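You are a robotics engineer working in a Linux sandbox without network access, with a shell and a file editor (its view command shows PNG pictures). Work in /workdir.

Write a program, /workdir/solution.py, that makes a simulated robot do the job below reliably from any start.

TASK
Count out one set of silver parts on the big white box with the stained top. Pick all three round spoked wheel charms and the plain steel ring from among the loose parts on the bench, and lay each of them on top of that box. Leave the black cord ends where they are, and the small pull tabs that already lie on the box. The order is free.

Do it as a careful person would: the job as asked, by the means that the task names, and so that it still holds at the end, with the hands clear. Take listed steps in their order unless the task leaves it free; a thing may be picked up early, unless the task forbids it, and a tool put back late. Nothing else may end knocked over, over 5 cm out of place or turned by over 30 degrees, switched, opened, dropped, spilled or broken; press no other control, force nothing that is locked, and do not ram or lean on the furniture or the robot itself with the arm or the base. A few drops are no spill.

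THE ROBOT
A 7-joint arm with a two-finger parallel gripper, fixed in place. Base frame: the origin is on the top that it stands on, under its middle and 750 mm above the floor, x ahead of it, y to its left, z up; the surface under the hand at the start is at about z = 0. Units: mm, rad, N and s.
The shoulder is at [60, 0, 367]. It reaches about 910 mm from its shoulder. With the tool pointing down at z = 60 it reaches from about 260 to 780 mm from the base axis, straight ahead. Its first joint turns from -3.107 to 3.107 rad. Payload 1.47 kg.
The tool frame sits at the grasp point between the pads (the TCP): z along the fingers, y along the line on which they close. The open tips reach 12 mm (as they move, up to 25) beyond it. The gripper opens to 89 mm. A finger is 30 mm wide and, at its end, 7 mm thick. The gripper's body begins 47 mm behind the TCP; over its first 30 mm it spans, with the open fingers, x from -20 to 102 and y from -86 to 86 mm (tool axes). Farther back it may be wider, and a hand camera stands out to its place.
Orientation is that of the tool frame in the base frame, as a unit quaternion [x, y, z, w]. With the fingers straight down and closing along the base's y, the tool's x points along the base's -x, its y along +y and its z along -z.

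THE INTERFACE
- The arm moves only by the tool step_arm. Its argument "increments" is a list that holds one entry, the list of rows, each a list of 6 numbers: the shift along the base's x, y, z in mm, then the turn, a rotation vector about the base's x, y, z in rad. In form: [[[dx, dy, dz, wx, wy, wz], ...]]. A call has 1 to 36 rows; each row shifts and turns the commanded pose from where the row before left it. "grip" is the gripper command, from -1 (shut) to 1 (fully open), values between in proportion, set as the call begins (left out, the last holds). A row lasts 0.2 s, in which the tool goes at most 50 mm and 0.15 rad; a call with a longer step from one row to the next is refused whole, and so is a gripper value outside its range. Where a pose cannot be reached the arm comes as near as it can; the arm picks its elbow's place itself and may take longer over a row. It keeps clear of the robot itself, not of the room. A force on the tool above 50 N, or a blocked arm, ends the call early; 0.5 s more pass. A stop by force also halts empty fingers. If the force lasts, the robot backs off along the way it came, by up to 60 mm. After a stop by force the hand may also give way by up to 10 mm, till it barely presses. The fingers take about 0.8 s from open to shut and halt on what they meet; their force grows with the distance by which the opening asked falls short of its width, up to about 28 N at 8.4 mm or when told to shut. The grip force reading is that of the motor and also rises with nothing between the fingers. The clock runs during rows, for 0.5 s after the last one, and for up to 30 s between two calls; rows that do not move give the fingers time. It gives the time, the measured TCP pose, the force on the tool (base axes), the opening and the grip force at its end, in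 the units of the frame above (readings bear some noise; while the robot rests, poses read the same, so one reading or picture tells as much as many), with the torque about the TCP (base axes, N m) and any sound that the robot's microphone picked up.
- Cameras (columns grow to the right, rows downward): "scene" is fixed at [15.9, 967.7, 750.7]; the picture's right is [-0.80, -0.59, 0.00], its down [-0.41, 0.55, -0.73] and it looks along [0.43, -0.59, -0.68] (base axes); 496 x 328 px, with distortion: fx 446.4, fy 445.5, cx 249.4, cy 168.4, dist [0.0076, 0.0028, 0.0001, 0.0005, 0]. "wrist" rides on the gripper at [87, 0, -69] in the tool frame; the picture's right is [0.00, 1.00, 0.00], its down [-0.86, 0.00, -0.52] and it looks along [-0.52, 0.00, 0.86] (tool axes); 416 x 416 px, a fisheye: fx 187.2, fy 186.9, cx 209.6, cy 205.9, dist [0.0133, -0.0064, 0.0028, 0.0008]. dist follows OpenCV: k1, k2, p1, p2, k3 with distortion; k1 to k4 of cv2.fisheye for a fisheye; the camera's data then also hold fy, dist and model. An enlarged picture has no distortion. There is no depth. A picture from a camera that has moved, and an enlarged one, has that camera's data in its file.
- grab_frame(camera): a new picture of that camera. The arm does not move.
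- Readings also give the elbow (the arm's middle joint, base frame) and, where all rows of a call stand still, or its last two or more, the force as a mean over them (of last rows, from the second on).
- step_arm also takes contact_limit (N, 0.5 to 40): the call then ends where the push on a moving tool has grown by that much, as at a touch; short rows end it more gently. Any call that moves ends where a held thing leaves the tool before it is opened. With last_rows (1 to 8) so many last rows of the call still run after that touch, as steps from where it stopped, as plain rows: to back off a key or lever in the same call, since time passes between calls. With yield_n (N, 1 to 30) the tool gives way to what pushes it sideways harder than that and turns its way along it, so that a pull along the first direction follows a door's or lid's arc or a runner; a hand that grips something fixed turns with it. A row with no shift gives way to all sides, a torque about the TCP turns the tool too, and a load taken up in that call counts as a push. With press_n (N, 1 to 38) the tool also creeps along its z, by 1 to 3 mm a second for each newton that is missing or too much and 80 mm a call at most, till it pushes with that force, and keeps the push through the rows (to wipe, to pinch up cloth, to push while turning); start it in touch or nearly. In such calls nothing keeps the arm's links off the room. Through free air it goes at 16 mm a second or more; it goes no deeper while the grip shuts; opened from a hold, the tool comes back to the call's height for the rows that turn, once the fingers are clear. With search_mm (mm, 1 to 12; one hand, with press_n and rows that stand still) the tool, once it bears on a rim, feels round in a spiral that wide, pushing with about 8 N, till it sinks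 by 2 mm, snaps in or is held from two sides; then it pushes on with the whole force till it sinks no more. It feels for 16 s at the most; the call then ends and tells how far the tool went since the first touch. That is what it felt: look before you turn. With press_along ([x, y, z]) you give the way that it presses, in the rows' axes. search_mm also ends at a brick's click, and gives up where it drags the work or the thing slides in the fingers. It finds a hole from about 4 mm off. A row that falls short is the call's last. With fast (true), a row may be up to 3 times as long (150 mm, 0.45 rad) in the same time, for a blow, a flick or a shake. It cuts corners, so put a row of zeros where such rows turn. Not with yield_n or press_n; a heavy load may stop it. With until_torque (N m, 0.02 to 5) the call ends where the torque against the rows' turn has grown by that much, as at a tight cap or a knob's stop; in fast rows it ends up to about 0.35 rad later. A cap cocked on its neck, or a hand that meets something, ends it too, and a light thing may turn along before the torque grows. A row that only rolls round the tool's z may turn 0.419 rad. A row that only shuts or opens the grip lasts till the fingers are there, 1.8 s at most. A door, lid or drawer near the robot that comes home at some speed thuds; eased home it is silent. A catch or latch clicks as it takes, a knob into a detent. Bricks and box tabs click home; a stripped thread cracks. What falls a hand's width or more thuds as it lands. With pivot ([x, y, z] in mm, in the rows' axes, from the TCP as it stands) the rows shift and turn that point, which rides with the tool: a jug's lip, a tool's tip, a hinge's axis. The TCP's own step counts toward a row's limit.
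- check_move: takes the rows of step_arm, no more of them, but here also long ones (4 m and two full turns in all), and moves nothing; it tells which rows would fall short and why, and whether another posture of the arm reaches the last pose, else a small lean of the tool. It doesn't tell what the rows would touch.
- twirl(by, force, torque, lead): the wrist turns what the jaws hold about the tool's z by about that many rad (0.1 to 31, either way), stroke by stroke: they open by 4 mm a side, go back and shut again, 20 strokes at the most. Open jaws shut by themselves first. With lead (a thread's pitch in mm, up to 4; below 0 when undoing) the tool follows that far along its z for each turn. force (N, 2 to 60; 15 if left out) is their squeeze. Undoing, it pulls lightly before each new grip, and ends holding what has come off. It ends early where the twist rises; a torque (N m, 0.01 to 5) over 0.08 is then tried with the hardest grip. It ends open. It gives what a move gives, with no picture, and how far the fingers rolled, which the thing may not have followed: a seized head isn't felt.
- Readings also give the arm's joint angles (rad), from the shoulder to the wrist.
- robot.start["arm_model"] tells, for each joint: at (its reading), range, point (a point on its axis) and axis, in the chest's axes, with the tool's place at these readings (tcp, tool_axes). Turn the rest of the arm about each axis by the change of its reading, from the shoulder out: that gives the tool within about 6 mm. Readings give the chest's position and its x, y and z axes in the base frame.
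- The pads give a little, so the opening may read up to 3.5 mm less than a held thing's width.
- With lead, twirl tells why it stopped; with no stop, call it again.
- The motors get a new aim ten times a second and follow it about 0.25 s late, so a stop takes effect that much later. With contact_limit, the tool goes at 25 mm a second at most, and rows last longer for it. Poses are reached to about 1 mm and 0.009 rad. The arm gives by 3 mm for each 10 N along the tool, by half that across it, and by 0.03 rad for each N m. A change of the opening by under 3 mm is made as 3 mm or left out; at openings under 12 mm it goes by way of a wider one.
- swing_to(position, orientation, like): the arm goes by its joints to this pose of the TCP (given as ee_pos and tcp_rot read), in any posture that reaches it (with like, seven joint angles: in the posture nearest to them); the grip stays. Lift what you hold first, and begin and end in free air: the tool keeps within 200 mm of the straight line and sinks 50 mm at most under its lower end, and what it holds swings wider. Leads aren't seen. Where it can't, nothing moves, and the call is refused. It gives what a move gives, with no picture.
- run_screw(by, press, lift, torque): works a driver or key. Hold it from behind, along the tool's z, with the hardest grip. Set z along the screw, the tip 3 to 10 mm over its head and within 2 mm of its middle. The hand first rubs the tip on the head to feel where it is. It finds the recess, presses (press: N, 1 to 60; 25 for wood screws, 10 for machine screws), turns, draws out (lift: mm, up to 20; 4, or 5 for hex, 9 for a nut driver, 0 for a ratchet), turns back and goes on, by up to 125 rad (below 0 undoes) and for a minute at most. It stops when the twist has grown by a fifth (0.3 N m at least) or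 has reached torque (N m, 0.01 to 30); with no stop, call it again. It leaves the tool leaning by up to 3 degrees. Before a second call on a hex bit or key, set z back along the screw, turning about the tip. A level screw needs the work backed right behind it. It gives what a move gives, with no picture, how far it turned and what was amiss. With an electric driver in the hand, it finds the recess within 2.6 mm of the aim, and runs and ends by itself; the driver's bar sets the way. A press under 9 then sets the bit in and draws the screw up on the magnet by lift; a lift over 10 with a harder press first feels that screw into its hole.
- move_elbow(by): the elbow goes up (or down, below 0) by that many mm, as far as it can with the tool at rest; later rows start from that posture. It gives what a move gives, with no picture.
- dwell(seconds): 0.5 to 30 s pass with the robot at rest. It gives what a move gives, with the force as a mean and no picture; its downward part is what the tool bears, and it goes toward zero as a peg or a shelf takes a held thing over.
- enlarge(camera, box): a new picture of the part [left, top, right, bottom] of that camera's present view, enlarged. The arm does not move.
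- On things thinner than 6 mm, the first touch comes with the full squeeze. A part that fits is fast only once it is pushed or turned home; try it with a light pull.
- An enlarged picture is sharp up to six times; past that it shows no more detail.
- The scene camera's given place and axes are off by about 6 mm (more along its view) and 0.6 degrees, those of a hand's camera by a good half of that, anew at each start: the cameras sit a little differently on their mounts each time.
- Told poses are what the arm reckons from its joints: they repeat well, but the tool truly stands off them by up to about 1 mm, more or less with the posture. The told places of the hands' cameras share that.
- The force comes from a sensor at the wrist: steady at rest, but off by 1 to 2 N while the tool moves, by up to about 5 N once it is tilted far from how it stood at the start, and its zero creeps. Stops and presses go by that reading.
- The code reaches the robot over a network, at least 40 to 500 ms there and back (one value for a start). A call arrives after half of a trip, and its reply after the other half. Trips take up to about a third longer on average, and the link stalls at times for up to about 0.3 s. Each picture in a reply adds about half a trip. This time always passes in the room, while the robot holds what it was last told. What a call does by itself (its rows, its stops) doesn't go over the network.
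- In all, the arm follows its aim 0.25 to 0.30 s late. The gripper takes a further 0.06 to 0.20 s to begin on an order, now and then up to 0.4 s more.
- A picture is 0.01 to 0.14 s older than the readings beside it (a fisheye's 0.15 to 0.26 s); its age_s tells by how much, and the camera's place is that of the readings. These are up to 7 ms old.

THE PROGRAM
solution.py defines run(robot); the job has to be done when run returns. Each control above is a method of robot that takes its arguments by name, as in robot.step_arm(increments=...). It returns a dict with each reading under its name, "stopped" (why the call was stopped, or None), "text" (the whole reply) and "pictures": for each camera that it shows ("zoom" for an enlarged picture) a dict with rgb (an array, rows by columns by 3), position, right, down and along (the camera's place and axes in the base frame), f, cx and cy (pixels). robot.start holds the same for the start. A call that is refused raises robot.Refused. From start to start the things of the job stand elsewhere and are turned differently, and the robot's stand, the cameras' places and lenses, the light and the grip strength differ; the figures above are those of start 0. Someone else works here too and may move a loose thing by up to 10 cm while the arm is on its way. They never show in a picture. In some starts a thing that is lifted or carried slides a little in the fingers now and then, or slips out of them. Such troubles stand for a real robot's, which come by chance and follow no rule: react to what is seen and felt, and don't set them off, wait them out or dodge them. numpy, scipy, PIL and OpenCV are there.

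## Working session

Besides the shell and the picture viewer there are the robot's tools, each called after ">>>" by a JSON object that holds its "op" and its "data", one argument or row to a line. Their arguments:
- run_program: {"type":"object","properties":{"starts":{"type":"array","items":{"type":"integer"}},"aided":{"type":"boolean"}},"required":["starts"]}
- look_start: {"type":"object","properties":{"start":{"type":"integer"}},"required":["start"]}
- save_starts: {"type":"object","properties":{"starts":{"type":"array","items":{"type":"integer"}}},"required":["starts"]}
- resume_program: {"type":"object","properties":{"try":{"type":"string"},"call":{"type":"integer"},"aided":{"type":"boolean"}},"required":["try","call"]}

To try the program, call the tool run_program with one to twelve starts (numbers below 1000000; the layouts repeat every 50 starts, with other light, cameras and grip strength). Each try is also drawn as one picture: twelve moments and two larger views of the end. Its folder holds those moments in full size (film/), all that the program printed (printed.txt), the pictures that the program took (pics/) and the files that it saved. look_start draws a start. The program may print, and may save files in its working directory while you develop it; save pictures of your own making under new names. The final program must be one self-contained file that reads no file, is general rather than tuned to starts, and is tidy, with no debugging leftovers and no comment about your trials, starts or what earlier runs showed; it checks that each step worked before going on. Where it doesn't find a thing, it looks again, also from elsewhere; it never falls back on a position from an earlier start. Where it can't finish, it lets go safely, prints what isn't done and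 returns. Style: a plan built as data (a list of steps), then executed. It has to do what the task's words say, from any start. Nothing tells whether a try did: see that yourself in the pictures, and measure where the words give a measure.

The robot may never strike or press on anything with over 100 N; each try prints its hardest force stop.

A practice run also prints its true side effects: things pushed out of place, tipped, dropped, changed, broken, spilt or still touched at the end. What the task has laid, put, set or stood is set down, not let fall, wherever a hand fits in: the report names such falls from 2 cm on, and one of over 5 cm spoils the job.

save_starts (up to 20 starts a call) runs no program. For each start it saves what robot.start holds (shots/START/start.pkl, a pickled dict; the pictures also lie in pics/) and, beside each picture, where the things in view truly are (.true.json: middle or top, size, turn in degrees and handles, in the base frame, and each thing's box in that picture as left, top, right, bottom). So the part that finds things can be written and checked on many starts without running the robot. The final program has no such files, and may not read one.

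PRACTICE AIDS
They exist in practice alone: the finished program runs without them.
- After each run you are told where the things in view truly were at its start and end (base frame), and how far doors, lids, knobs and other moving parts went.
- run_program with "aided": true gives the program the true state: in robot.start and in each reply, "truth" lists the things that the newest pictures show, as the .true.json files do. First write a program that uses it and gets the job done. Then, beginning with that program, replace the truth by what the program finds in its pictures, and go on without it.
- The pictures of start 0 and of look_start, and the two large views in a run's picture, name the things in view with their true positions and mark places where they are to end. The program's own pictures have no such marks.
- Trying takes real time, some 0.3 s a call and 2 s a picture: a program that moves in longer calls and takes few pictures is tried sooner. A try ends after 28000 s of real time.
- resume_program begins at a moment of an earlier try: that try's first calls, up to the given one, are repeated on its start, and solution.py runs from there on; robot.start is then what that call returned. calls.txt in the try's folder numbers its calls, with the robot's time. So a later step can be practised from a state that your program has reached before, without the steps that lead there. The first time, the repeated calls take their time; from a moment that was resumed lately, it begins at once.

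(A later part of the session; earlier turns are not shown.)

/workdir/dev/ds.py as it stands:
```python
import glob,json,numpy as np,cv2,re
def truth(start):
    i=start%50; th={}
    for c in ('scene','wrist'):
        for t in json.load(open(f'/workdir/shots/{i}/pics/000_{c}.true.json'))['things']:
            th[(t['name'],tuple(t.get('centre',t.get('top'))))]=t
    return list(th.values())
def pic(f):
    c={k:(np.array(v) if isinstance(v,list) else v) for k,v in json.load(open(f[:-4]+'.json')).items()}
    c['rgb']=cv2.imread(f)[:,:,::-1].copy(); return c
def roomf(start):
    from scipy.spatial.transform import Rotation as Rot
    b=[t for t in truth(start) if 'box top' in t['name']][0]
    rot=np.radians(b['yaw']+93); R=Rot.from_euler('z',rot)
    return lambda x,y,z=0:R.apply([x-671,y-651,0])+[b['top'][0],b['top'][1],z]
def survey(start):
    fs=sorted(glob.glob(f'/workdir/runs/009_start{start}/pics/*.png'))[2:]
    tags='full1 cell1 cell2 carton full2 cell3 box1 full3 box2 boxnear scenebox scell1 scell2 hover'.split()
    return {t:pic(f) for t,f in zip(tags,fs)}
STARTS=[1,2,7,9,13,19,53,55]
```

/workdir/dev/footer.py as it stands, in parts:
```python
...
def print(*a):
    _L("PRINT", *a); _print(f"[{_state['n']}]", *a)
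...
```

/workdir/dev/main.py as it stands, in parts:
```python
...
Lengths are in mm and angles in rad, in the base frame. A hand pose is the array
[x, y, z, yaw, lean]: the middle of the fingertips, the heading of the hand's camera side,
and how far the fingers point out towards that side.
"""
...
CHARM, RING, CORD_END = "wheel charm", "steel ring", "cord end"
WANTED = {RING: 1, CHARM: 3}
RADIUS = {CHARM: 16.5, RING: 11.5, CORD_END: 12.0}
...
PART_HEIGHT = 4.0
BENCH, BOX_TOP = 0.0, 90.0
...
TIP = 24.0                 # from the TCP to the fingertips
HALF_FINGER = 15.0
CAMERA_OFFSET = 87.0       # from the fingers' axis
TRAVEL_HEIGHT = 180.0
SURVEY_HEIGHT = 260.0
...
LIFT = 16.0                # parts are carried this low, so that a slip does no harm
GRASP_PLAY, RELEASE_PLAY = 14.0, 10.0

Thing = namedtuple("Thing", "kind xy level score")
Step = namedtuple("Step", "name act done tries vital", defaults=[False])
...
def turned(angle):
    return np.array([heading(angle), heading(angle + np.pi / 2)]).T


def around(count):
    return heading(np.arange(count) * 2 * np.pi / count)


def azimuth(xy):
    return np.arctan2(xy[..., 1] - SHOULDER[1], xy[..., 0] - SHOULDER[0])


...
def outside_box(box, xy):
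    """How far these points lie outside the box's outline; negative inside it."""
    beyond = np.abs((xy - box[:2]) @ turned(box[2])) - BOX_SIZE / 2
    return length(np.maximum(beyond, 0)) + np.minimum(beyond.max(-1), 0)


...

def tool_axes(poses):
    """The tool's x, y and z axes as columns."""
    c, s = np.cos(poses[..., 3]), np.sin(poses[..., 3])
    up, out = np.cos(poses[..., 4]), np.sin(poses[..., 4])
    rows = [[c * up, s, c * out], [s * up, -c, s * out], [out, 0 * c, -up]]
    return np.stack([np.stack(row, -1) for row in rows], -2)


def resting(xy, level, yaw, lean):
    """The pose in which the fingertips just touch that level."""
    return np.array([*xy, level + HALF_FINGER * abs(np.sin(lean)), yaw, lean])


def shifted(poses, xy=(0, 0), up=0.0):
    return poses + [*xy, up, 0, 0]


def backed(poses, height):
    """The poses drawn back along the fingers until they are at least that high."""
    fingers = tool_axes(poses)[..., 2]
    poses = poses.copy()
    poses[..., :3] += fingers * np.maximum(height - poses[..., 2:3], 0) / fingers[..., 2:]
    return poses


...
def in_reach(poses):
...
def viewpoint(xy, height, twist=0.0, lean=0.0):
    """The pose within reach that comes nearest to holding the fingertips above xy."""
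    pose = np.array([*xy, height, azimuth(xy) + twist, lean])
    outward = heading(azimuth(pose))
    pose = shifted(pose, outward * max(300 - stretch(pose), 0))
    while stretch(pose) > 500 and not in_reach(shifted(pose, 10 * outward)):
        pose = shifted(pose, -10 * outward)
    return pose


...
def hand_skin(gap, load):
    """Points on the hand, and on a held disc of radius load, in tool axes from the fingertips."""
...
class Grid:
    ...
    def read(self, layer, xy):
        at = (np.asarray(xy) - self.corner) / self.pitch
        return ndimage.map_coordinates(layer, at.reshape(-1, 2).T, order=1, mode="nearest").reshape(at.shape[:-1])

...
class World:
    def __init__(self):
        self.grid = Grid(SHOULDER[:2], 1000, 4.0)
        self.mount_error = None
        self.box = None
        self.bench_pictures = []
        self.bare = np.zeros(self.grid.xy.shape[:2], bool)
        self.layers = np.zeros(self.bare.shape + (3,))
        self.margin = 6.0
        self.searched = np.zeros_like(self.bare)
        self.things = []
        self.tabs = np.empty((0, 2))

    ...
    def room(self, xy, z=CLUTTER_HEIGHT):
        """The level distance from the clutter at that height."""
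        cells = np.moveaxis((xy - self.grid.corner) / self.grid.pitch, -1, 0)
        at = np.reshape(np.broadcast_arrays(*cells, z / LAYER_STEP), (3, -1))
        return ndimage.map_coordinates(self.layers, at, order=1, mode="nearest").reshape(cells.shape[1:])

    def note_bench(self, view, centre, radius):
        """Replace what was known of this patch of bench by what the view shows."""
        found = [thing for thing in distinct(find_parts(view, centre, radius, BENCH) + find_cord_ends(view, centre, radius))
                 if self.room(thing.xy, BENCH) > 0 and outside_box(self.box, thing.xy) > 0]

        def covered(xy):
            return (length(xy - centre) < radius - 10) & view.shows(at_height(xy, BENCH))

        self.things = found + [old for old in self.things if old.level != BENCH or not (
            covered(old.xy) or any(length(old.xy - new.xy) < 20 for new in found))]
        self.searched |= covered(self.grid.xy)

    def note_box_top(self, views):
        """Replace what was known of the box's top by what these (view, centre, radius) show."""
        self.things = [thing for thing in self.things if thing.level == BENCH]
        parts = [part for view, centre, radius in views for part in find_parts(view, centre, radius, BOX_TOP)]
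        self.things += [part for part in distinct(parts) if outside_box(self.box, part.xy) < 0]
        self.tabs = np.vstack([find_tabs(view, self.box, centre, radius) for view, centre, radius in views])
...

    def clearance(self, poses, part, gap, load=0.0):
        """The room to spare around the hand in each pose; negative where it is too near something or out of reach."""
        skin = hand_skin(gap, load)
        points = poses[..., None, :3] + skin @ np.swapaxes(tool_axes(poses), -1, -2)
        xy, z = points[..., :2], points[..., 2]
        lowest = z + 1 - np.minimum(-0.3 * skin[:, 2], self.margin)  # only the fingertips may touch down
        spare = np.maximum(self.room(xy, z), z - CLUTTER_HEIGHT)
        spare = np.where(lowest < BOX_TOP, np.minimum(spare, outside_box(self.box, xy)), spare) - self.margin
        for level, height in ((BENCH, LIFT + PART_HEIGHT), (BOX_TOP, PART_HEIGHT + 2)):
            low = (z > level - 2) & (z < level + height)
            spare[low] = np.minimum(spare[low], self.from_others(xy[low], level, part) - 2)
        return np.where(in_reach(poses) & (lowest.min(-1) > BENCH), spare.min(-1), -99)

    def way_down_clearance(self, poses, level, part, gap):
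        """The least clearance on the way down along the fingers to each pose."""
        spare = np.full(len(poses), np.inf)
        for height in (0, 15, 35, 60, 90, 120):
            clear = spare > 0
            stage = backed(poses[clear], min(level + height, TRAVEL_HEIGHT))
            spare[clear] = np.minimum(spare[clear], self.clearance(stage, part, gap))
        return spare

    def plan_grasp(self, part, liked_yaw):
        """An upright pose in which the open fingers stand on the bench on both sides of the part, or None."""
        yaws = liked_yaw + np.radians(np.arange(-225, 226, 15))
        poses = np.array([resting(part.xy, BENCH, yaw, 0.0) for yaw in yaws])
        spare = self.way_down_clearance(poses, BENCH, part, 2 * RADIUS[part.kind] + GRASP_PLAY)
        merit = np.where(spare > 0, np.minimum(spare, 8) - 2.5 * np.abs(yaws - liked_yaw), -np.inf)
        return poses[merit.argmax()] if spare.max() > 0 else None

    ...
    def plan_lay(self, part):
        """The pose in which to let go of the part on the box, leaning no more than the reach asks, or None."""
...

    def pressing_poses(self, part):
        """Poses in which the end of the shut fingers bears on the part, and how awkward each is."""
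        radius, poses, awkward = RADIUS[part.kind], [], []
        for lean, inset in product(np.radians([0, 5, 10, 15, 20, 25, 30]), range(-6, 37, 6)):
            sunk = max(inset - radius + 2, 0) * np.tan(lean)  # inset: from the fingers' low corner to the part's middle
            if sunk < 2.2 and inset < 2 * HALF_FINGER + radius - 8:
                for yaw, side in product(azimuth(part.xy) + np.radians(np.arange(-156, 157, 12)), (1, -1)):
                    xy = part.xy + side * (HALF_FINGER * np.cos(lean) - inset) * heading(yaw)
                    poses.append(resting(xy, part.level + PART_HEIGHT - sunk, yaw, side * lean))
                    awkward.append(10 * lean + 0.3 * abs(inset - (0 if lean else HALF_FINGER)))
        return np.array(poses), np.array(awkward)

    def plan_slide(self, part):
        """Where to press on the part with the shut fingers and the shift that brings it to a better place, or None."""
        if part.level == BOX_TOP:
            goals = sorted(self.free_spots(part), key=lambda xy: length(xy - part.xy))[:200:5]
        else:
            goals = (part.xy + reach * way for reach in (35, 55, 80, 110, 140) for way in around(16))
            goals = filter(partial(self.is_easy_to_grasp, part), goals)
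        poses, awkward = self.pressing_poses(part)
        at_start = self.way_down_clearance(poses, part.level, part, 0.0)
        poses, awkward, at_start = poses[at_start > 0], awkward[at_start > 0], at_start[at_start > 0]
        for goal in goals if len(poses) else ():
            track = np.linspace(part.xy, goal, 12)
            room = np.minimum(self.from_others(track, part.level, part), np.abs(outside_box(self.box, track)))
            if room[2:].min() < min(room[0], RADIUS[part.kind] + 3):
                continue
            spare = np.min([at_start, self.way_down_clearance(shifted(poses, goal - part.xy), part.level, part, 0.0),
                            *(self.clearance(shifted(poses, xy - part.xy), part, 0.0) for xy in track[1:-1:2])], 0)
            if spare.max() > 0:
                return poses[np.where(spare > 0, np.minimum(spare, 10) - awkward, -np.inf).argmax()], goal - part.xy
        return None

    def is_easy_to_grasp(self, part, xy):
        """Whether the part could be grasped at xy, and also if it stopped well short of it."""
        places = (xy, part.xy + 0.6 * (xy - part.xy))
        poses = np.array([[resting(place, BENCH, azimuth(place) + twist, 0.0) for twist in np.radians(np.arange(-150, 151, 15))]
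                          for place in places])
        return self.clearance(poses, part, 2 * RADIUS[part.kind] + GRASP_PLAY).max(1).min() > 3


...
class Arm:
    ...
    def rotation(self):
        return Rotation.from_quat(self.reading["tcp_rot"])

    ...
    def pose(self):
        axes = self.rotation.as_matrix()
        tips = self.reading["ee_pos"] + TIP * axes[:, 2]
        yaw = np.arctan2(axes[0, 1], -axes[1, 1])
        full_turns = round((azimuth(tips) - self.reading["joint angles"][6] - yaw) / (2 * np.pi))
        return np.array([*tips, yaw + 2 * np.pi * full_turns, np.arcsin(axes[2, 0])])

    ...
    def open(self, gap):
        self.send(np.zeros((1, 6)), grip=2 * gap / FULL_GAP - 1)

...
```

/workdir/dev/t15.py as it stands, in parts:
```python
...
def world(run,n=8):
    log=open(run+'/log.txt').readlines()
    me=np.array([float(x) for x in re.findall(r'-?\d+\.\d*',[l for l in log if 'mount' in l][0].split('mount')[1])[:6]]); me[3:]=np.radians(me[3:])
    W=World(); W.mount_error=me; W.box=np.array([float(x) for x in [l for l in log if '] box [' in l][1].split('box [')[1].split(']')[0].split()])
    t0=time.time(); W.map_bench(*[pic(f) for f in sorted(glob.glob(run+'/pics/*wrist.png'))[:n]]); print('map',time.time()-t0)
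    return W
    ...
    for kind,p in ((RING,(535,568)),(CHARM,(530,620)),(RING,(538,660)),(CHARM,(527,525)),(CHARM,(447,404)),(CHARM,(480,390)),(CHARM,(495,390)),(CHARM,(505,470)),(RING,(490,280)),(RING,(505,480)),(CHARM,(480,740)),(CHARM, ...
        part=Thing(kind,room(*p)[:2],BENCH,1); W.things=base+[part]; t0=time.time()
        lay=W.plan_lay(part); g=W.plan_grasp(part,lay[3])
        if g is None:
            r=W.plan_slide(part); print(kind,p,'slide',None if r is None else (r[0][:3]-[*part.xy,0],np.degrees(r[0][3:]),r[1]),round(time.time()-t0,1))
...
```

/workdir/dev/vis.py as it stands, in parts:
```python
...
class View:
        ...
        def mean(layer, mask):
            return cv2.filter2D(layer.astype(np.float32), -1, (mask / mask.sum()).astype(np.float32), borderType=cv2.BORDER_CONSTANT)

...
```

```bash
cd /workdir; sed -n 896,940p dev/main.py; cd dev; time python3 t15.py
```

```text
        return self.arm.pose[2] > TRAVEL_HEIGHT and stretch(self.arm.pose) < 400


def make_plan(job):
    world = job.world

    def laying(name, kind, count):
        return Step(name, partial(job.advance, kind), partial(world.has_laid, kind, count), 24)

    return [
        Step("find the stained box", job.find_box, lambda: world.box is not None, 2, vital=True),
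        Step("find the parts", job.search, world.has_found_all, 8),
        Step("calibrate the hand's camera", job.calibrate, lambda: world.mount_error is not None, 4),
        *(laying(f"lay {kind} {n + 1} of {count} on the box", kind, n + 1)
          for kind, count in WANTED.items() for n in range(count)),
        *(laying(f"count {count} {kind} on the box", kind, count) for kind, count in WANTED.items()),
        Step("take the hand away", job.withdraw, job.is_clear, 2),
    ]


def execute(step, job, errors):
    """Act until the step's check passes or its tries are used up; returns whether it is done."""
    for _ in range(step.tries):
        if step.done():
            break
        for act in (step.act, job.recover, job.recover):
            try:
                act()
                break
            except errors as setback:
                print(f"{step.name}: {setback}")
    return step.done()


def run(robot):
    job = Job(robot)
    for step in make_plan(job):
        if not execute(step, job, (Setback, robot.Refused)):
            print("Not done:", step.name)
            if step.vital:
                break
    for kind, count in WANTED.items():
        laid = sum(job.world.has_laid(kind, n + 1) for n in range(count))
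        print(f"{kind}: {laid} of {count} on the box" + ("" if laid == count else " - the job is not done"))
map 2.5848069190979004
rim [59, 58, 54, 50, 50, 47, 47, 52, 60, 66]
steel ring (535, 568) slide None 1.0
wheel charm (530, 620) slide (array([-4.99, -0.42,  9.48]), array([ 4.84, 30.  ]), array([-129.34,  -53.58])) 1.3
steel ring (538, 660) slide None 1.0
wheel charm (527, 525) slide None 1.0
wheel charm (447, 404) slide (array([13.69, -3.35,  9.13]), array([166.23, -20.  ]), array([-24.75,  24.75])) 1.2
wheel charm (480, 390) slide (array([ 0.99, -0.09, 11.5 ]), array([174.88, -30.  ]), array([-77.78,  77.78])) 1.2
wheel charm (495, 390) slide (array([-4.98,  0.53,  9.48]), array([173.88, -30.  ]), array([-98.99,  98.99])) 1.3
wheel charm (505, 470) slide (array([-5.01,  0.13,  9.48]), array([178.57, -30.  ]), array([-110.,    0.])) 1.3
steel ring (490, 280) slide (array([ 0.98,  0.16, 10.06]), array([189.07, -30.  ]), array([-101.63,   42.1 ])) 1.2
steel ring (505, 480) slide (array([ 0.99, -0.01, 10.06]), array([179.17, -30.  ]), array([-77.78,  77.78])) 1.2
wheel charm (480, 740) slide None 1.0
wheel charm (300, 750) slide (array([-1.48, 13.51, 10.34]), array([-83.74, -25.  ]), array([ -53.58, -129.34])) 1.5
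(320, 540) route [(320, 540, 16, 0), (464, 634, 20, 15), (464, 634, 110, 15), (583, 582, 110, 15)] 11 0.9
(400, 280) route [(400, 280, 16, 0), (478, 658, 22, 22), (478, 658, 112, 22), (583, 582, 110, 15)] 16 0.8
box (560, 570) slide (array([ 4.18, 13.46, 99.13]), array([72.74, 20.  ]), array([21.92, -3.36])) 0.3
box (558, 640) slide (array([  7.98,  10.25, 101.5 ]), array([52.11, 30.  ]), array([28.17, -3.49])) 0.3
box (600, 520) slide None 0.2
map 2.3378171920776367
rim [53, 49, 52, 53, 50, 49, 50, 49, 52, 56]
steel ring (535, 568) slide None 1.1
wheel charm (530, 620) slide (array([-14.54,  15.23,   3.43]), array([133.66,  -5.  ]), array([-21.05,  50.81])) 1.2
steel ring (538, 660) slide None 1.1
wheel charm (527, 525) slide None 1.0
wheel charm (447, 404) slide (array([10.87, -8.97,  9.13]), array([140.46, -20.  ]), array([ 0., 35.])) 1.3
wheel charm (480, 390) slide (array([-2.82,  4.14,  9.48]), array([124.23, -30.  ]), array([-42.1 , 101.63])) 1.2
wheel charm (495, 390) slide (array([-3.5 ,  3.58,  9.48]), array([134.33, -30.  ]), array([-53.58, 129.34])) 1.3
wheel charm (505, 470) slide None 1.0
steel ring (490, 280) slide (array([ 0.68, -0.72, 10.06]), array([133.02, -30.  ]), array([-42.1 , 101.63])) 1.2
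steel ring (505, 480) slide None 1.0
wheel charm (480, 740) slide None 1.4
wheel charm (300, 750) slide None 1.4
(320, 540) route [(396, 510, 16, 0), (570, 495, 16, 0), (570, 495, 106, 0), (587, 326, 106, 0)] 12 0.9
(400, 280) route [(269, 269, 16, 0), (535, 488, 16, 0), (535, 488, 106, 0), (587, 326, 106, 0)] 16 0.9
box (560, 570) slide (array([ 7.83, 12.73, 95.31]), array([-121.58,   -5.  ]), array([ 18.85, -18.2 ])) 1.8
box (558, 640) slide (array([ 7.56, 12.89, 95.31]), array([-120.38,   -5.  ]), array([ 22.92, -22.43])) 1.8
box (600, 520) slide (array([11.14,  9.95, 95.31]), array([41.77,  5.  ]), array([17.29, 17.59])) 0.3
real	0m42.327s
user	0m40.926s
sys	0m1.110s
```

```bash
cd /workdir/dev; cp main.py main_v3.py; python3 - <<'E'
s=open('main.py').read()
s=s.replace('''        self.margin = 6.0
''','')
s=s.replace('''GRASP_PLAY, RELEASE_PLAY = 14.0, 10.0
''','''GRASP_PLAY, RELEASE_PLAY = 14.0, 10.0
MARGIN, TIGHT_MARGIN = 6.0, 2.0    # kept from walls: as a rule, and by a hand that feels its way
''')
s=s.replace("def clearance(self, poses, part, gap, load=0.0):","def clearance(self, poses, part, gap, load=0.0, margin=MARGIN):")
s=s.replace("np.minimum(-0.3 * skin[:, 2], self.margin)","np.minimum(-0.3 * skin[:, 2], MARGIN)")
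s=s.replace("spare) - self.margin","spare) - margin")
s=s.replace("def way_down_clearance(self, poses, level, part, gap):","def way_down_clearance(self, poses, level, part, gap, margin=MARGIN):")
s=s.replace("self.clearance(stage, part, gap))","self.clearance(stage, part, gap, margin=margin))")
s=s.replace("range(-6, 37, 6)):","range(-9, 40, 3)):")
s=s.replace("np.radians([0, 5, 10, 15, 20, 25, 30])","np.radians([0, 4, 7, 10, 15, 20, 25, 30, 36])")
s=s.replace("if sunk < 2.2 and","if sunk < 2.5 and")
s=s.replace("at_start = self.way_down_clearance(poses, part.level, part, 0.0)","at_start = self.way_down_clearance(poses, part.level, part, 0.0, TIGHT_MARGIN)")
s=s.replace("self.way_down_clearance(shifted(poses, goal - part.xy), part.level, part, 0.0),","self.way_down_clearance(shifted(poses, goal - part.xy), part.level, part, 0.0, TIGHT_MARGIN),")
s=s.replace("self.clearance(shifted(poses, xy - part.xy), part, 0.0) for","self.clearance(shifted(poses, xy - part.xy), part, 0.0, margin=TIGHT_MARGIN) for")
s=s.replace("np.minimum(spare, 10) - awkward","np.minimum(spare, 14) - awkward")
open('main.py','w').write(s)
E
time python3 t15.py
```

```text
map 2.517191171646118
rim [59, 58, 54, 50, 50, 47, 47, 52, 60, 66]
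steel ring (535, 568) slide None 1.4
wheel charm (530, 620) slide (array([-4.99, -0.42,  9.48]), array([ 4.84, 30.  ]), array([-129.34,  -53.58])) 1.6
steel ring (538, 660) slide None 1.3
wheel charm (527, 525) slide (array([-4.59,  2.01,  9.48]), array([156.35, -30.  ]), array([-101.63,   42.1 ])) 1.5
wheel charm (447, 404) slide (array([13.69, -3.35,  9.13]), array([166.23, -20.  ]), array([-24.75,  24.75])) 2.5
wheel charm (480, 390) slide (array([12.09, -1.08, 12.82]), array([174.88, -36.  ]), array([-77.78,  77.78])) 1.7
wheel charm (495, 390) slide (array([-2.85,  0.31, 12.45]), array([173.88, -36.  ]), array([-98.99,  98.99])) 1.5
wheel charm (505, 470) slide (array([-2.86,  0.07, 12.45]), array([178.57, -36.  ]), array([-110.,    0.])) 1.6
steel ring (490, 280) slide (array([ 9.12, -0.47, 12.82]), array([177.07, -36.  ]), array([-101.63,   42.1 ])) 1.8
steel ring (505, 480) slide (array([ 3.08,  0.61, 12.82]), array([191.17, -36.  ]), array([-77.78,  77.78])) 1.6
wheel charm (480, 740) slide None 1.4
wheel charm (300, 750) slide (array([-1.48, 13.51, 10.34]), array([-83.74, -25.  ]), array([ -53.58, -129.34])) 1.9
(320, 540) route [(320, 540, 16, 0), (464, 634, 20, 15), (464, 634, 110, 15), (583, 582, 110, 15)] 11 1.0
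(400, 280) route [(400, 280, 16, 0), (478, 658, 22, 22), (478, 658, 112, 22), (583, 582, 110, 15)] 16 1.0
box (560, 570) slide (array([ 4.18, 13.46, 99.13]), array([72.74, 20.  ]), array([21.92, -3.36])) 1.2
box (558, 640) slide (array([  7.98,  10.25, 101.5 ]), array([52.11, 30.  ]), array([28.17, -3.49])) 0.8
box (600, 520) slide (array([ 4.04, 22.74, 99.13]), array([79.92, 20.  ]), array([ 0.67, 25.46])) 0.7
map 2.4665720462799072
rim [53, 49, 52, 53, 50, 49, 50, 49, 52, 56]
steel ring (535, 568) slide None 1.5
wheel charm (530, 620) slide (array([-12.5 ,  13.1 ,   3.56]), array([133.66,  -7.  ]), array([-21.05,  50.81])) 1.6
steel ring (538, 660) slide None 1.6
wheel charm (527, 525) slide None 1.8
wheel charm (447, 404) slide (array([10.87, -8.97,  9.13]), array([140.46, -20.  ]), array([ 0., 35.])) 2.5
wheel charm (480, 390) slide (array([  6.83, -10.03,  12.82]), array([124.23, -36.  ]), array([-42.1 , 101.63])) 1.8
wheel charm (495, 390) slide (array([-2.66,  1.06, 12.45]), array([158.33, -36.  ]), array([-77.78,  77.78])) 1.6
wheel charm (505, 470) slide (array([-2.  ,  2.05, 12.45]), array([134.26, -36.  ]), array([  0., 140.])) 1.8
steel ring (490, 280) slide (array([ 4.19, -4.49, 12.82]), array([133.02, -36.  ]), array([-42.1 , 101.63])) 1.7
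steel ring (505, 480) slide (array([ 2.19, -2.24, 12.82]), array([134.39, -36.  ]), array([  0., 140.])) 1.7
wheel charm (480, 740) slide None 1.9
wheel charm (300, 750) slide None 1.8
(320, 540) route [(396, 510, 16, 0), (570, 495, 16, 0), (570, 495, 106, 0), (587, 326, 106, 0)] 12 1.0
(400, 280) route [(269, 269, 16, 0), (535, 488, 16, 0), (535, 488, 106, 0), (587, 326, 106, 0)] 16 0.9
box (560, 570) slide (array([ 0.,  0., 94.]), array([10.42,  0.  ]), array([ 18.85, -18.2 ])) 6.1
box (558, 640) slide (array([ 7.57, 12.91, 95.05]), array([-120.38,   -4.  ]), array([ 22.92, -22.43])) 4.8
box (600, 520) slide (array([11.16,  9.97, 95.05]), array([41.77,  4.  ]), array([17.29, 17.59])) 0.9
real	1m5.482s
user	1m0.650s
sys	0m3.728s
```

```bash
cd /workdir/dev; cat > t16.py <<'E'
from t15 import *
for run,s in (('../runs/012_start4',4),('../runs/012_start8',8)):
    W=world(run,10); room=roomf(s)
    base=[Thing(CORD_END,room(*p)[:2],BENCH,1) for p in ((270,400),(380,530))]
    for kind,p in ((RING,(535,568)),(RING,(538,660))):
        part=Thing(kind,room(*p)[:2],BENCH,1); W.things=base+[part]
        poses,awk=W.pressing_poses(part)
        print(p,'from box',outside_box(W.box,part.xy),'room',W.room(part.xy,0),W.room(part.xy,55),W.room(part.xy,110))
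        c=W.clearance(poses,part,0.0,margin=TIGHT_MARGIN); w=W.way_down_clearance(poses,BENCH,part,0.0,TIGHT_MARGIN)
        for i in np.argsort(-c)[:5]: print(poses[i,:3]-[*part.xy,0],np.degrees(poses[i,3:]),c[i].round(1),w[i].round(1))
        print('reach',in_reach(poses).mean(), (w>0).sum())
E
python3 t16.py
```

```text
map 2.748800754547119
(535, 568) from box 6.915632904322891 room 76.55030358529974 64.0312195418814 40.0
[-3.51 -0.13  5.6 ] [182.1 -15. ] -6.8 -6.8
[-3.46  0.6   5.6 ] [170.1 -15. ] -7.5 -7.5
[ 0.14  0.   11.  ] [ 2.1 36. ] -8.0 -8.0
[ 0.13 -0.02 11.  ] [-9.9 36. ] -8.1 -8.1
[-0.9  -0.03  7.13] [ 2.1 20. ] -8.9 -8.9
reach 0.17220313096601755 0
(538, 660) from box 9.510992559013772 room 166.73293166916338 152.02631123499285 132.0
[ 0.12  0.07 11.  ] [30.09 36.  ] -15.9 -15.9
[ 2.71  1.57 12.82] [30.09 36.  ] -18.4 -18.4
[ 2.71  1.57 12.82] [210.09 -36.  ] -18.4 -18.4
[ 5.31  3.08 12.82] [30.09 36.  ] -20.9 -20.9
[ 5.31  3.08 12.82] [210.09 -36.  ] -20.9 -20.9
reach 0.00859106529209622 0
map 2.4869301319122314
(535, 568) from box 10.982674300384417 room 78.97705089328595 63.72780114865709 43.63049223874166
[ 0.09 -0.1  11.  ] [-47.39  36.  ] -3.4 -3.4
[ 0.07 -0.12 11.  ] [-59.39  36.  ] -4.4 -4.4
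[ 0.11 -0.08 11.  ] [-35.39  36.  ] -4.5 -4.5
[-16.22  17.64   5.05] [132.61   4.  ] -4.7 -4.7
[ 0.04 -0.13 11.  ] [-71.39  36.  ] -5.1 -5.1
reach 0.9194348988163421 0
(538, 660) from box 13.08130110068322 room 169.83889335293662 155.1767905785863 135.57916289857883
[ 0.11 -0.08 11.  ] [-34.57  36.  ] -2.5 -2.5
[ 0.12 -0.05 11.  ] [-22.57  36.  ] -3.9 -3.9
[ 0.82 -0.56 10.06] [145.43 -30.  ] -4.2 -4.2
[ 0.82 -0.56 10.06] [-34.57  30.  ] -4.2 -4.2
[-0.74  0.51  7.13] [-34.57  20.  ] -5.2 -5.2
reach 0.2898052691867125 0
```

```bash
cd /workdir/dev; python3 - <<'E'
from ds import *
for t in truth(0): print({k:v for k,v in t.items() if k not in('box',)})
E
grep -n "box \[" ../runs/012_start4/log.txt | cut -c1-150; grep -n "box \[" ../runs/012_start11/log.txt | cut -c1-150; python3 -c "import scipy; print(scipy.__version__)"
```

```text
{'name': 'wheel charm', 'centre': [360.0, 240.0, 2.0], 'size': [34.0, 32.0, 4.0], 'yaw': -52.0, 'tilt': 0, 'foot_top_z': [0.0, 4.0]}
{'name': 'white counting box top', 'top': [671.0, 651.0, 90.0], 'size': [270.0, 210.0], 'yaw': -93.0}
{'name': 'wheel charm', 'centre': [305.0, 581.0, 2.0], 'size': [34.0, 32.0, 4.0], 'yaw': 147.0, 'tilt': 0, 'foot_top_z': [0.0, 4.0]}
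{'name': 'wheel charm', 'centre': [416.0, 304.0, 2.0], 'size': [34.0, 32.0, 4.0], 'yaw': -37.0, 'tilt': 0, 'foot_top_z': [0.0, 4.0]}
{'name': 'steel ring', 'centre': [348.0, 578.0, 2.0], 'size': [25.0, 25.0, 6.0], 'yaw': 59.0, 'tilt': 0, 'foot_top_z': [-1.0, 5.0]}
{'name': 'zip pull tab', 'centre': [585.0, 266.0, 14.0], 'size': [28.0, 11.0, 2.0], 'yaw': 9.0, 'tilt': 2, 'foot_top_z': [13.0, 15.0]}
{'name': 'long zip puller', 'centre': [560.0, 341.0, 17.0], 'size': [54.0, 16.0, 2.0], 'yaw': 2.0, 'tilt': 5, 'foot_top_z': [13.0, 20.0]}
{'name': 'zip pull tab', 'centre': [609.0, 276.0, 16.0], 'size': [28.0, 11.0, 2.0], 'yaw': -115.0, 'tilt': 4, 'foot_top_z': [15.0, 18.0]}
{'name': 'zip pull tab', 'centre': [618.0, 285.0, 15.0], 'size': [28.0, 11.0, 2.0], 'yaw': 164.0, 'tilt': 4, 'foot_top_z': [13.0, 17.0]}
{'name': 'zip pull tab', 'centre': [574.0, 365.0, 16.0], 'size': [28.0, 11.0, 2.0], 'yaw': -25.0, 'tilt': 0, 'foot_top_z': [15.0, 17.0]}
{'name': 'teardrop zip puller', 'centre': [611.0, 314.0, 12.0], 'size': [28.0, 17.0, 2.0], 'yaw': 80.0, 'tilt': 32, 'foot_top_z': [3.0, 22.0]}
{'name': 'long zip puller', 'centre': [604.0, 348.0, 18.0], 'size': [54.0, 16.0, 2.0], 'yaw': 25.0, 'tilt': 4, 'foot_top_z': [15.0, 21.0]}
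{'name': 'zip pull tab', 'centre': [643.0, 283.0, 15.0], 'size': [28.0, 11.0, 2.0], 'yaw': 39.0, 'tilt': 6, 'foot_top_z': [12.0, 17.0]}
{'name': 'zip pull tab', 'centre': [630.0, 312.0, 10.0], 'size': [28.0, 11.0, 2.0], 'yaw': -1.0, 'tilt': 41, 'foot_top_z': [4.0, 17.0]}
{'name': 'zip pull tab', 'centre': [628.0, 334.0, 15.0], 'size': [28.0, 11.0, 2.0], 'yaw': -33.0, 'tilt': 6, 'foot_top_z': [13.0, 18.0]}
{'name': 'small glue bottle', 'centre': [590.0, 113.0, 9.0], 'size': [87.0, 18.0, 18.0], 'yaw': -109.0, 'tilt': 0, 'foot_top_z': [0.0, 18.0]}
1:[6 t=10.0] box [671.76 649.45   1.52] [ 0.76 -1.55] st(622,599)s0.44e[-289.8 -242.4] tabs 400
12:[43 t=80.6] box [667.24 651.61   1.51] [-3.76  0.61]  tabs 470
22:[65 t=120.5] box [667.53 650.96   1.52] [-3.47 -0.04]  tabs 589
32:[93 t=175.3] box [667.35 651.26   1.51] [-3.65  0.26] st(576,565)s0.78e[ 0.3 -2.7] st(614,604)s0.58e[-38.1 -42. ] tabs 390
42:[115 t=216.6] box [666.96 651.57   1.51] [-4.04  0.57] st(575,565)s0.74e[ 0.7 -2.8] tabs 445
58:[154 t=290.4] box [667.53 650.9    1.52] [-3.47 -0.1 ] wh(605,584)s0.85e[ 0.6 -1.4] st(576,564)s0.79e[ 0.1 -2.3] tabs 539
68:[182 t=345.7] box [667.29 650.99   1.51] [-3.71 -0.01] wh(584,635)s0.85e[ 1.1 -0.6] wh(605,584)s0.83e[ 1.1 -1.2] st(575,564)s0.77e[ 0.7 -2.1] tabs 
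79:[214 t=409.7] box [666.89 651.64   1.51] [-4.11  0.64] wh(584,635)s0.85e[ 1.2 -1.1] wh(605,585)s0.83e[ 1.2 -1.7] wh(651,593)s0.82e[ 0.9 -1. ] st(57
1:[6 t=8.7] box [669.4  650.74   1.52] [-1.6  -1.26]  tabs 618
13:[47 t=76.1] box [672.47 652.42   1.52] [1.47 0.42]  tabs 488
24:[69 t=109.2] box [671.89 652.14   1.52] [0.89 0.14]  tabs 482
123:[229 t=341.9] box [671.79 652.53   1.52] [0.79 0.53] wh(591,572)s0.79e[-0.9 -0.6] st(622,605)s0.46e[-87.6 -38.4] tabs 390
132:[253 t=382.8] box [672.8  652.51   1.52] [1.8  0.51] wh(592,637)s0.83e[-1.6 -0.4] wh(592,572)s0.81e[-1.6 -0.5] tabs 426
141:[277 t=419.9] box [671.6  652.05   1.52] [0.6  0.05] wh(591,571)s0.84e[-0.8 -0.4] wh(630,584)s0.82e[-0.6  0.2] wh(591,637)s0.81e[-0.8 -0. ] tabs 4
1.16.1
```

```bash
cd /workdir/dev; python3 - <<'E'
s=open('main.py').read()
def rep(a,b,n=1):
    global s
    assert s.count(a)>=1,a
    if n==1: assert s.count(a)==1,(a,s.count(a))
    s=s.replace(a,b)
rep('''[x, y, z, yaw, lean]: the middle of the fingertips, the heading of the hand's camera side,
and how far the fingers point out towards that side.''','''[x, y, z, yaw, lean, roll]: the middle of the fingertips, the heading of the hand's camera side,
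how far the fingers point out towards that side, and how far they point to the left of it.''')
rep('''HALF_FINGER = 15.0
''','''HALF_FINGER = 15.0
FINGER_THICKNESS = 7.0
''')
a=s.index('def tool_axes'); b=s.index('def backed')
s=s[:a]+'''def tool_axes(poses):
    """The tool's x, y and z axes as columns."""
    angles = poses[..., 3:].reshape(-1, 3) * [1, -1, 1] + [0, 0, np.pi]
    return Rotation.from_euler("ZYX", angles).as_matrix().reshape(poses.shape[:-1] + (3, 3))


def resting(xy, level, yaw, lean=0.0, roll=0.0):
    """The pose in which the fingertips just touch that level."""
    return np.array([*xy, level + HALF_FINGER * abs(np.sin(lean)) + FINGER_THICKNESS * abs(np.sin(roll)), yaw, lean, roll])


def shifted(poses, xy=(0, 0), up=0.0):
    return poses + [*xy, up, 0, 0, 0]


'''+s[b:]
rep("azimuth(xy) + twist, lean])\n    outward","azimuth(xy) + twist, lean, 0.0])\n    outward")
rep('''        axes = self.rotation.as_matrix()
        tips = self.reading["ee_pos"] + TIP * axes[:, 2]
        yaw = np.arctan2(axes[0, 1], -axes[1, 1])
''','''        tips = self.reading["ee_pos"] + self.rotation.apply([0, 0, TIP])
        yaw, dip, roll = (self.rotation * Rotation.from_rotvec([np.pi, 0, 0])).as_euler("ZYX")
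''')
rep("np.arcsin(axes[2, 0])])","-dip, roll])")
rep("resting(part.xy, BENCH, yaw, 0.0)","resting(part.xy, BENCH, yaw)")
rep("azimuth(place) + twist, 0.0)","azimuth(place) + twist)")
a=s.index('    def pressing_poses'); b=s.index('    def plan_slide')
s=s[:a]+'''    def pressing_poses(self, part):
        """Poses within reach in which the end of the shut fingers bears on the part, and how awkward each is."""
        radius, outward = RADIUS[part.kind], azimuth(part.xy)
        square_to_box = (self.box[2] - outward + np.arange(4) * np.pi / 2 + np.pi) % (2 * np.pi) - np.pi
        yaws = outward + np.r_[square_to_box, np.radians(np.arange(-156, 157, 12))]
        poses, awkward = [], []
        for lean, inset in product(np.radians([0, 4, 7, 10, 15, 20, 25, 30, 36]), range(-9, 40, 3)):
            sunk = max(inset - radius + 2, 0) * np.tan(lean)  # inset: from the fingers' low corner to the part's middle
            if sunk > 2.8 or inset > 2 * HALF_FINGER + radius - 8:
                continue
            for yaw, side in product(yaws, (1, -1)):
                rolls = np.radians([0, 10, 17, 24]) * np.sign(np.sin(outward - yaw))
                sideways = FINGER_THICKNESS * np.sign(rolls)
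                places = part.xy + np.c_[0 * rolls + side * (HALF_FINGER * np.cos(lean) - inset), sideways] @ turned(yaw).T
                poses.append([resting(xy, part.level + PART_HEIGHT - sunk, yaw, side * lean, roll)
                              for xy, roll in zip(places, rolls)])
                awkward.append(10 * (lean + np.abs(rolls)) + 0.3 * abs(inset - (0 if lean else HALF_FINGER)))
        poses, awkward = np.array(poses), np.array(awkward)
        least_rolled = in_reach(poses).cumsum(1).cumsum(1) == 1
        return poses[least_rolled], awkward[least_rolled]

'''+s[b:]
rep("(35, 55, 80, 110, 140)","(35, 55, 80, 110, 140, 180)")
rep('''        self.searched |= covered(self.grid.xy)
''','''        self.searched |= covered(self.grid.xy)
        for part in found:  # a part that seems to reach into the box shows where its wall really is
            overlap = min(RADIUS[part.kind] - outside_box(self.box, part.xy), 5)
            if part.kind in WANTED and overlap > 0:
                ways = around(72)
                self.box[:2] += overlap * ways[outside_box(self.box, part.xy + ways).argmin()]
''')
open('main.py','w').write(s)
t=open('t15.py').read()
t=t.replace("W.things=base+[part]; t0=time.time()\n        lay=W.plan_lay(part); g=W.plan_grasp(part,lay[3])\n        if g","W.things=base+[part]; t0=time.time(); W.box=box0.copy(); ov=RADIUS[kind]-outside_box(W.box,part.xy)\n        if ov>0: W.box[:2]+=ov*around(72)[outside_box(W.box,part.xy+around(72)).argmin()]\n        lay=W.plan_lay(part); g=W.plan_grasp(part,lay[3])\n        if g")
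t=t.replace("room=roomf(s)\n","room=roomf(s); box0=W.box.copy()\n")
open('t15.py','w').write(t)
E
python3 - <<'E'
import sys; sys.path.insert(0,'/workdir/dev')
from main import *
p=np.array([0,0,0,0.3,0.0,0.2]); print(tool_axes(p).round(2))
E
time python3 t15.py
```

```text
[[ 0.96  0.29 -0.06]
 [ 0.3  -0.94  0.19]
 [-0.   -0.2  -0.98]]
map 2.6835362911224365
rim [59, 58, 54, 50, 50, 47, 47, 52, 60, 66]
steel ring (535, 568) slide None 2.1
wheel charm (530, 620) slide (array([-14.24,   8.84,   5.92]), array([172.84, -10.  , -17.  ]), array([-129.34,  -53.58])) 2.2
steel ring (538, 660) slide None 1.5
wheel charm (527, 525) slide (array([-4.59,  2.01,  9.48]), array([156.35, -30.  ,  -0.  ]), array([-101.63,   42.1 ])) 2.4
wheel charm (447, 404) slide (array([13.69, -3.35,  9.13]), array([166.23, -20.  ,  -0.  ]), array([-24.75,  24.75])) 3.6
wheel charm (480, 390) slide (array([12.11, -0.74, 12.82]), array([176.52, -36.  ,  -0.  ]), array([-77.78,  77.78])) 2.8
wheel charm (495, 390) slide (array([-2.86,  0.17, 12.45]), array([176.52, -36.  ,  -0.  ]), array([-98.99,  98.99])) 2.7
wheel charm (505, 470) slide (array([-2.86,  0.17, 12.45]), array([176.52, -36.  ,  -0.  ]), array([-110.,    0.])) 2.7
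steel ring (490, 280) slide (array([ 9.12, -0.47, 12.82]), array([177.07, -36.  ,  -0.  ]), array([-101.63,   42.1 ])) 2.6
steel ring (505, 480) slide (array([ 3.08,  0.61, 12.82]), array([191.17, -36.  ,  -0.  ]), array([-77.78,  77.78])) 2.4
wheel charm (480, 740) slide None 1.4
wheel charm (300, 750) slide (array([0.43, 6.99, 6.85]), array([176.52,   0.  , -24.  ]), array([ -53.58, -129.34])) 6.2
(320, 540) route [(320, 540, 16, 0), (464, 634, 20, 15), (464, 634, 110, 15), (583, 582, 110, 15)] 11 1.1
(400, 280) route [(400, 280, 16, 0), (478, 658, 22, 22), (478, 658, 112, 22), (583, 582, 110, 15)] 16 1.1
box (560, 570) slide (array([ 4.18, 13.46, 99.13]), array([72.74, 20.  , -0.  ]), array([21.92, -3.36])) 3.1
box (558, 640) slide (array([  7.98,  10.25, 101.5 ]), array([52.11, 30.  ,  0.  ]), array([28.17, -3.49])) 2.8
box (600, 520) slide (array([ 4.04, 22.74, 99.13]), array([79.92, 20.  , -0.  ]), array([ 0.67, 25.46])) 1.1
map 2.5059309005737305
rim [53, 49, 52, 53, 50, 49, 50, 49, 52, 56]
steel ring (535, 568) slide None 2.3
wheel charm (530, 620) slide (array([-10.16,  11.35,   3.87]), array([131.83, -10.  ,  -0.  ]), array([-21.05,  50.81])) 2.7
steel ring (538, 660) slide (array([-10.79,  22.55,   5.22]), array([131.83,   0.  , -10.  ]), array([-50.81,  21.05])) 2.4
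wheel charm (527, 525) slide (array([-0.92,  2.71, 12.45]), array([108.77, -36.  ,  -0.  ]), array([-166.3 ,   68.88])) 2.8
wheel charm (447, 404) slide (array([  9.4 , -10.5 ,   9.13]), array([131.83, -20.  ,  -0.  ]), array([ 0., 35.])) 3.9
wheel charm (480, 390) slide (array([  6.83, -10.03,  12.82]), array([124.23, -36.  ,  -0.  ]), array([-42.1 , 101.63])) 2.8
wheel charm (495, 390) slide (array([-2.66,  1.06, 12.45]), array([158.33, -36.  ,  -0.  ]), array([-77.78,  77.78])) 2.7
wheel charm (505, 470) slide (array([-2.  ,  2.05, 12.45]), array([134.26, -36.  ,  -0.  ]), array([  0., 140.])) 2.6
steel ring (490, 280) slide (array([ 4.09, -4.57, 12.82]), array([131.83, -36.  ,  -0.  ]), array([-42.1 , 101.63])) 2.6
steel ring (505, 480) slide (array([ 2.19, -2.24, 12.82]), array([134.39, -36.  ,  -0.  ]), array([  0., 140.])) 2.4
wheel charm (480, 740) slide (array([12.33,  4.08, 11.5 ]), array([18.32, 30.  ,  0.  ]), array([-166.3 ,  -68.88])) 3.3
wheel charm (300, 750) slide None 2.2
(320, 540) route [(396, 510, 16, 0), (570, 495, 16, 0), (570, 495, 106, 0), (587, 326, 106, 0)] 12 1.2
(400, 280) route [(269, 269, 16, 0), (535, 488, 16, 0), (535, 488, 106, 0), (587, 326, 106, 0)] 16 1.2
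box (560, 570) slide (array([ 0.,  0., 94.]), array([41.83,  0.  , -0.  ]), array([ 18.85, -18.2 ])) 7.8
box (558, 640) slide (array([11.15,  9.98, 95.05]), array([41.83,  4.  , -0.  ]), array([ 22.92, -22.43])) 7.8
box (600, 520) slide (array([11.15,  9.98, 95.05]), array([41.83,  4.  , -0.  ]), array([17.29, 17.59])) 1.5
real	1m39.970s
user	1m31.753s
sys	0m5.777s
```

```bash
cd /workdir/dev; cat > t16.py <<'E'
from t15 import *
for run,s in (('../runs/012_start4',4),('../runs/012_start8',8)):
    W=world(run,10); room=roomf(s); box0=W.box.copy()
    base=[Thing(CORD_END,room(*p)[:2],BENCH,1) for p in ((270,400),(380,530))]
    for kind,p in ((RING,(535,568)),(RING,(538,660))):
        part=Thing(kind,room(*p)[:2],BENCH,1); W.things=base+[part]
        W.box=box0.copy(); ov=RADIUS[kind]-outside_box(W.box,part.xy)
        if ov>0: W.box[:2]+=ov*around(72)[outside_box(W.box,part.xy+around(72)).argmin()]
        poses,awk=W.pressing_poses(part)
        print(p,'from box',outside_box(W.box,part.xy),'room',W.room(part.xy,0),W.room(part.xy,55),W.room(part.xy,110))
        c=W.clearance(poses,part,0.0,margin=TIGHT_MARGIN); w=W.way_down_clearance(poses,BENCH,part,0.0,TIGHT_MARGIN)
        for i in np.argsort(-c)[:5]: print(poses[i,:3]-[*part.xy,0],np.degrees(poses[i,3:]),c[i].round(1),w[i].round(1))
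        print(len(poses), (w>0).sum())
        # which points bind for the square poses
        n=W.box[2]+np.arange(4)*np.pi/2
        for i in range(len(poses)):
            if np.abs(np.sin(poses[i,3]-W.box[2]+np.pi/2))<1e-3 and abs(np.degrees(poses[i,4])+7)<.1 and outside_box(W.box,poses[i,:2])>26:
                skin=hand_skin(0.0,0.0); P=poses[i,:3]+skin@tool_axes(poses[i]).T
                ob=np.where(P[:,2]<95,outside_box(W.box,P[:,:2]),99); rm=np.maximum(W.room(P[:,:2],P[:,2]),P[:,2]-135)
                print('  ',poses[i,:3]-[*part.xy,0],np.degrees(poses[i,3:]),c[i].round(1),'box',ob.min().round(1),skin[ob.argmin()],'room',rm.min().round(1),skin[rm.argmin()],P[rm.argmin()])
E
python3 t16.py
```

```text
map 2.937546730041504
(535, 568) from box 11.49839403390672 room 76.55030358529974 64.0312195418814 40.0
[-3.5   0.21  5.6 ] [176.52 -15.    -0.  ] -1.5 -1.5
[-9.21  0.56  4.05] [176.52 -10.    -0.  ] -2.5 -2.5
[-1.4   0.09  7.77] [-3.48 25.    0.  ] -2.7 -2.7
[-1.4   0.09  7.77] [176.52 -25.    -0.  ] -2.7 -2.7
[ 0.14 -0.01 11.  ] [-3.48 36.    0.  ] -2.8 -2.8
4605 0
   [-23.42   8.44   7.87] [-3.48 -7.   17.  ] -60.8 box -58.8 [107. -14. -69.] room -14.7 [  37.   52. -105.] [553.72 493.3   87.94]
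   [-20.42   8.26   7.87] [-3.48 -7.   17.  ] -60.8 box -58.8 [107. -14. -69.] room -14.9 [  37.   52. -105.] [556.71 493.12  87.94]
   [-17.43   8.07   7.87] [-3.48 -7.   17.  ] -60.8 box -58.8 [107. -14. -69.] room -15.1 [  37.   52. -105.] [559.71 492.93  87.94]
   [-14.44   7.89   7.87] [-3.48 -7.   17.  ] -60.8 box -58.8 [107. -14. -69.] room -15.2 [  37.   52. -105.] [562.7  492.75  87.94]
   [-14.66   7.91   4.53] [176.52  -7.   -10.  ] -3.9 box 4.3 [-31. -52. -80.] room -1.9 [ -37.  -52. -105.] [541.3  505.06 102.71]
(538, 660) from box 11.499303223663702 room 166.73293166916338 152.02631123499285 132.0
[-0.61  6.97 13.05] [ 6.09 36.   17.  ] -3.7 -3.7
[-0.98  7.07 10.62] [176.52 -25.   -24.  ] -3.9 -3.9
[-0.68  7.11 10.62] [174.09 -25.   -24.  ] -3.9 -3.9
[ 0.56  6.98 13.05] [-3.48 36.   17.  ] -4.0 -4.0
[ 0.86  6.95 13.85] [-5.91 36.   24.  ] -4.5 -4.5
495 0
map 2.7095441818237305
(535, 568) from box 11.499737327217616 room 78.97705089328595 63.72780114865709 43.63049223874166
[-0.94  1.05  7.77] [-48.17  25.     0.  ] -2.7 -2.7
[-0.94  1.05  7.77] [131.83 -25.    -0.  ] -2.7 -2.7
[ 0.09 -0.1  11.  ] [-48.17  36.     0.  ] -2.8 -2.8
[-0.95  1.03  7.77] [132.61 -25.    -0.  ] -2.8 -2.8
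[-0.95  1.03  7.77] [-47.39  25.     0.  ] -2.8 -2.8
5803 0
   [-15.93  17.8    5.83] [-48.17  -7.     0.  ] -75.7 box -73.7 [107. -14. -69.] room -6.0 [   7.4   52.  -105. ] [526.9  345.59 109.14]
   [-13.93  15.57   5.83] [-48.17  -7.     0.  ] -75.7 box -73.7 [107. -14. -93.] room -7.7 [   7.4   52.  -105. ] [528.9  343.36 109.14]
   [-11.93  13.33   5.83] [-48.17  -7.     0.  ] -75.7 box -73.7 [107. -14. -69.] room -6.6 [   7.4   52.  -105. ] [530.9  341.12 109.14]
   [-9.93 11.09  5.83] [-48.17  -7.     0.  ] -75.7 box -73.7 [107. -14. -69.] room -4.2 [   7.4   52.  -105. ] [532.9  338.89 109.14]
   [-10.08  11.26   3.31] [131.83  -7.    -0.  ] -6.8 box 5.6 [-31. -52. -80.] room -4.8 [ -22.2  -52.  -105. ] [525.48 347.18 110.23]
(538, 660) from box 13.08130110068322 room 169.83889335293662 155.1767905785863 135.57916289857883
[-10.79  22.55   5.22] [131.83   0.   -10.  ] 4.1 4.1
[-4.86 15.93  4.53] [131.83  -7.   -10.  ] 3.9 3.9
[-6.81 18.11  4.62] [131.83  -4.   -10.  ] 3.1 3.1
[-11.42  22.24   5.22] [133.43   0.   -10.  ] 2.5 2.4
[-5.31 15.79  4.53] [133.43  -7.   -10.  ] 2.3 2.3
4857 12
   [-10.71  22.47   7.04] [-48.17  -7.    10.  ] -82.7 box -80.7 [107. -14. -93.] room 58.1 [   7.86   55.   -174.  ] [580.08 386.1  166.69]
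   [-8.71 20.23  7.04] [-48.17  -7.    10.  ] -85.7 box -83.7 [107. -14. -93.] room 58.0 [   7.86   55.   -174.  ] [582.08 383.87 166.69]
   [-6.71 18.    7.04] [-48.17  -7.    10.  ] -88.7 box -86.7 [107. -14. -93.] room 58.0 [   7.86   55.   -174.  ] [584.08 381.63 166.69]
   [-4.71 15.76  7.04] [-48.17  -7.    10.  ] -91.7 box -89.7 [107. -14. -93.] room 58.1 [   7.86   55.   -174.  ] [586.08 379.4  166.69]
   [-4.86 15.93  4.53] [131.83  -7.   -10.  ] 3.9 box 5.9 [-31. -52. -80.] room 58.1 [ -39.29  -55.   -174.  ] [580.43 385.71 169.91]
```

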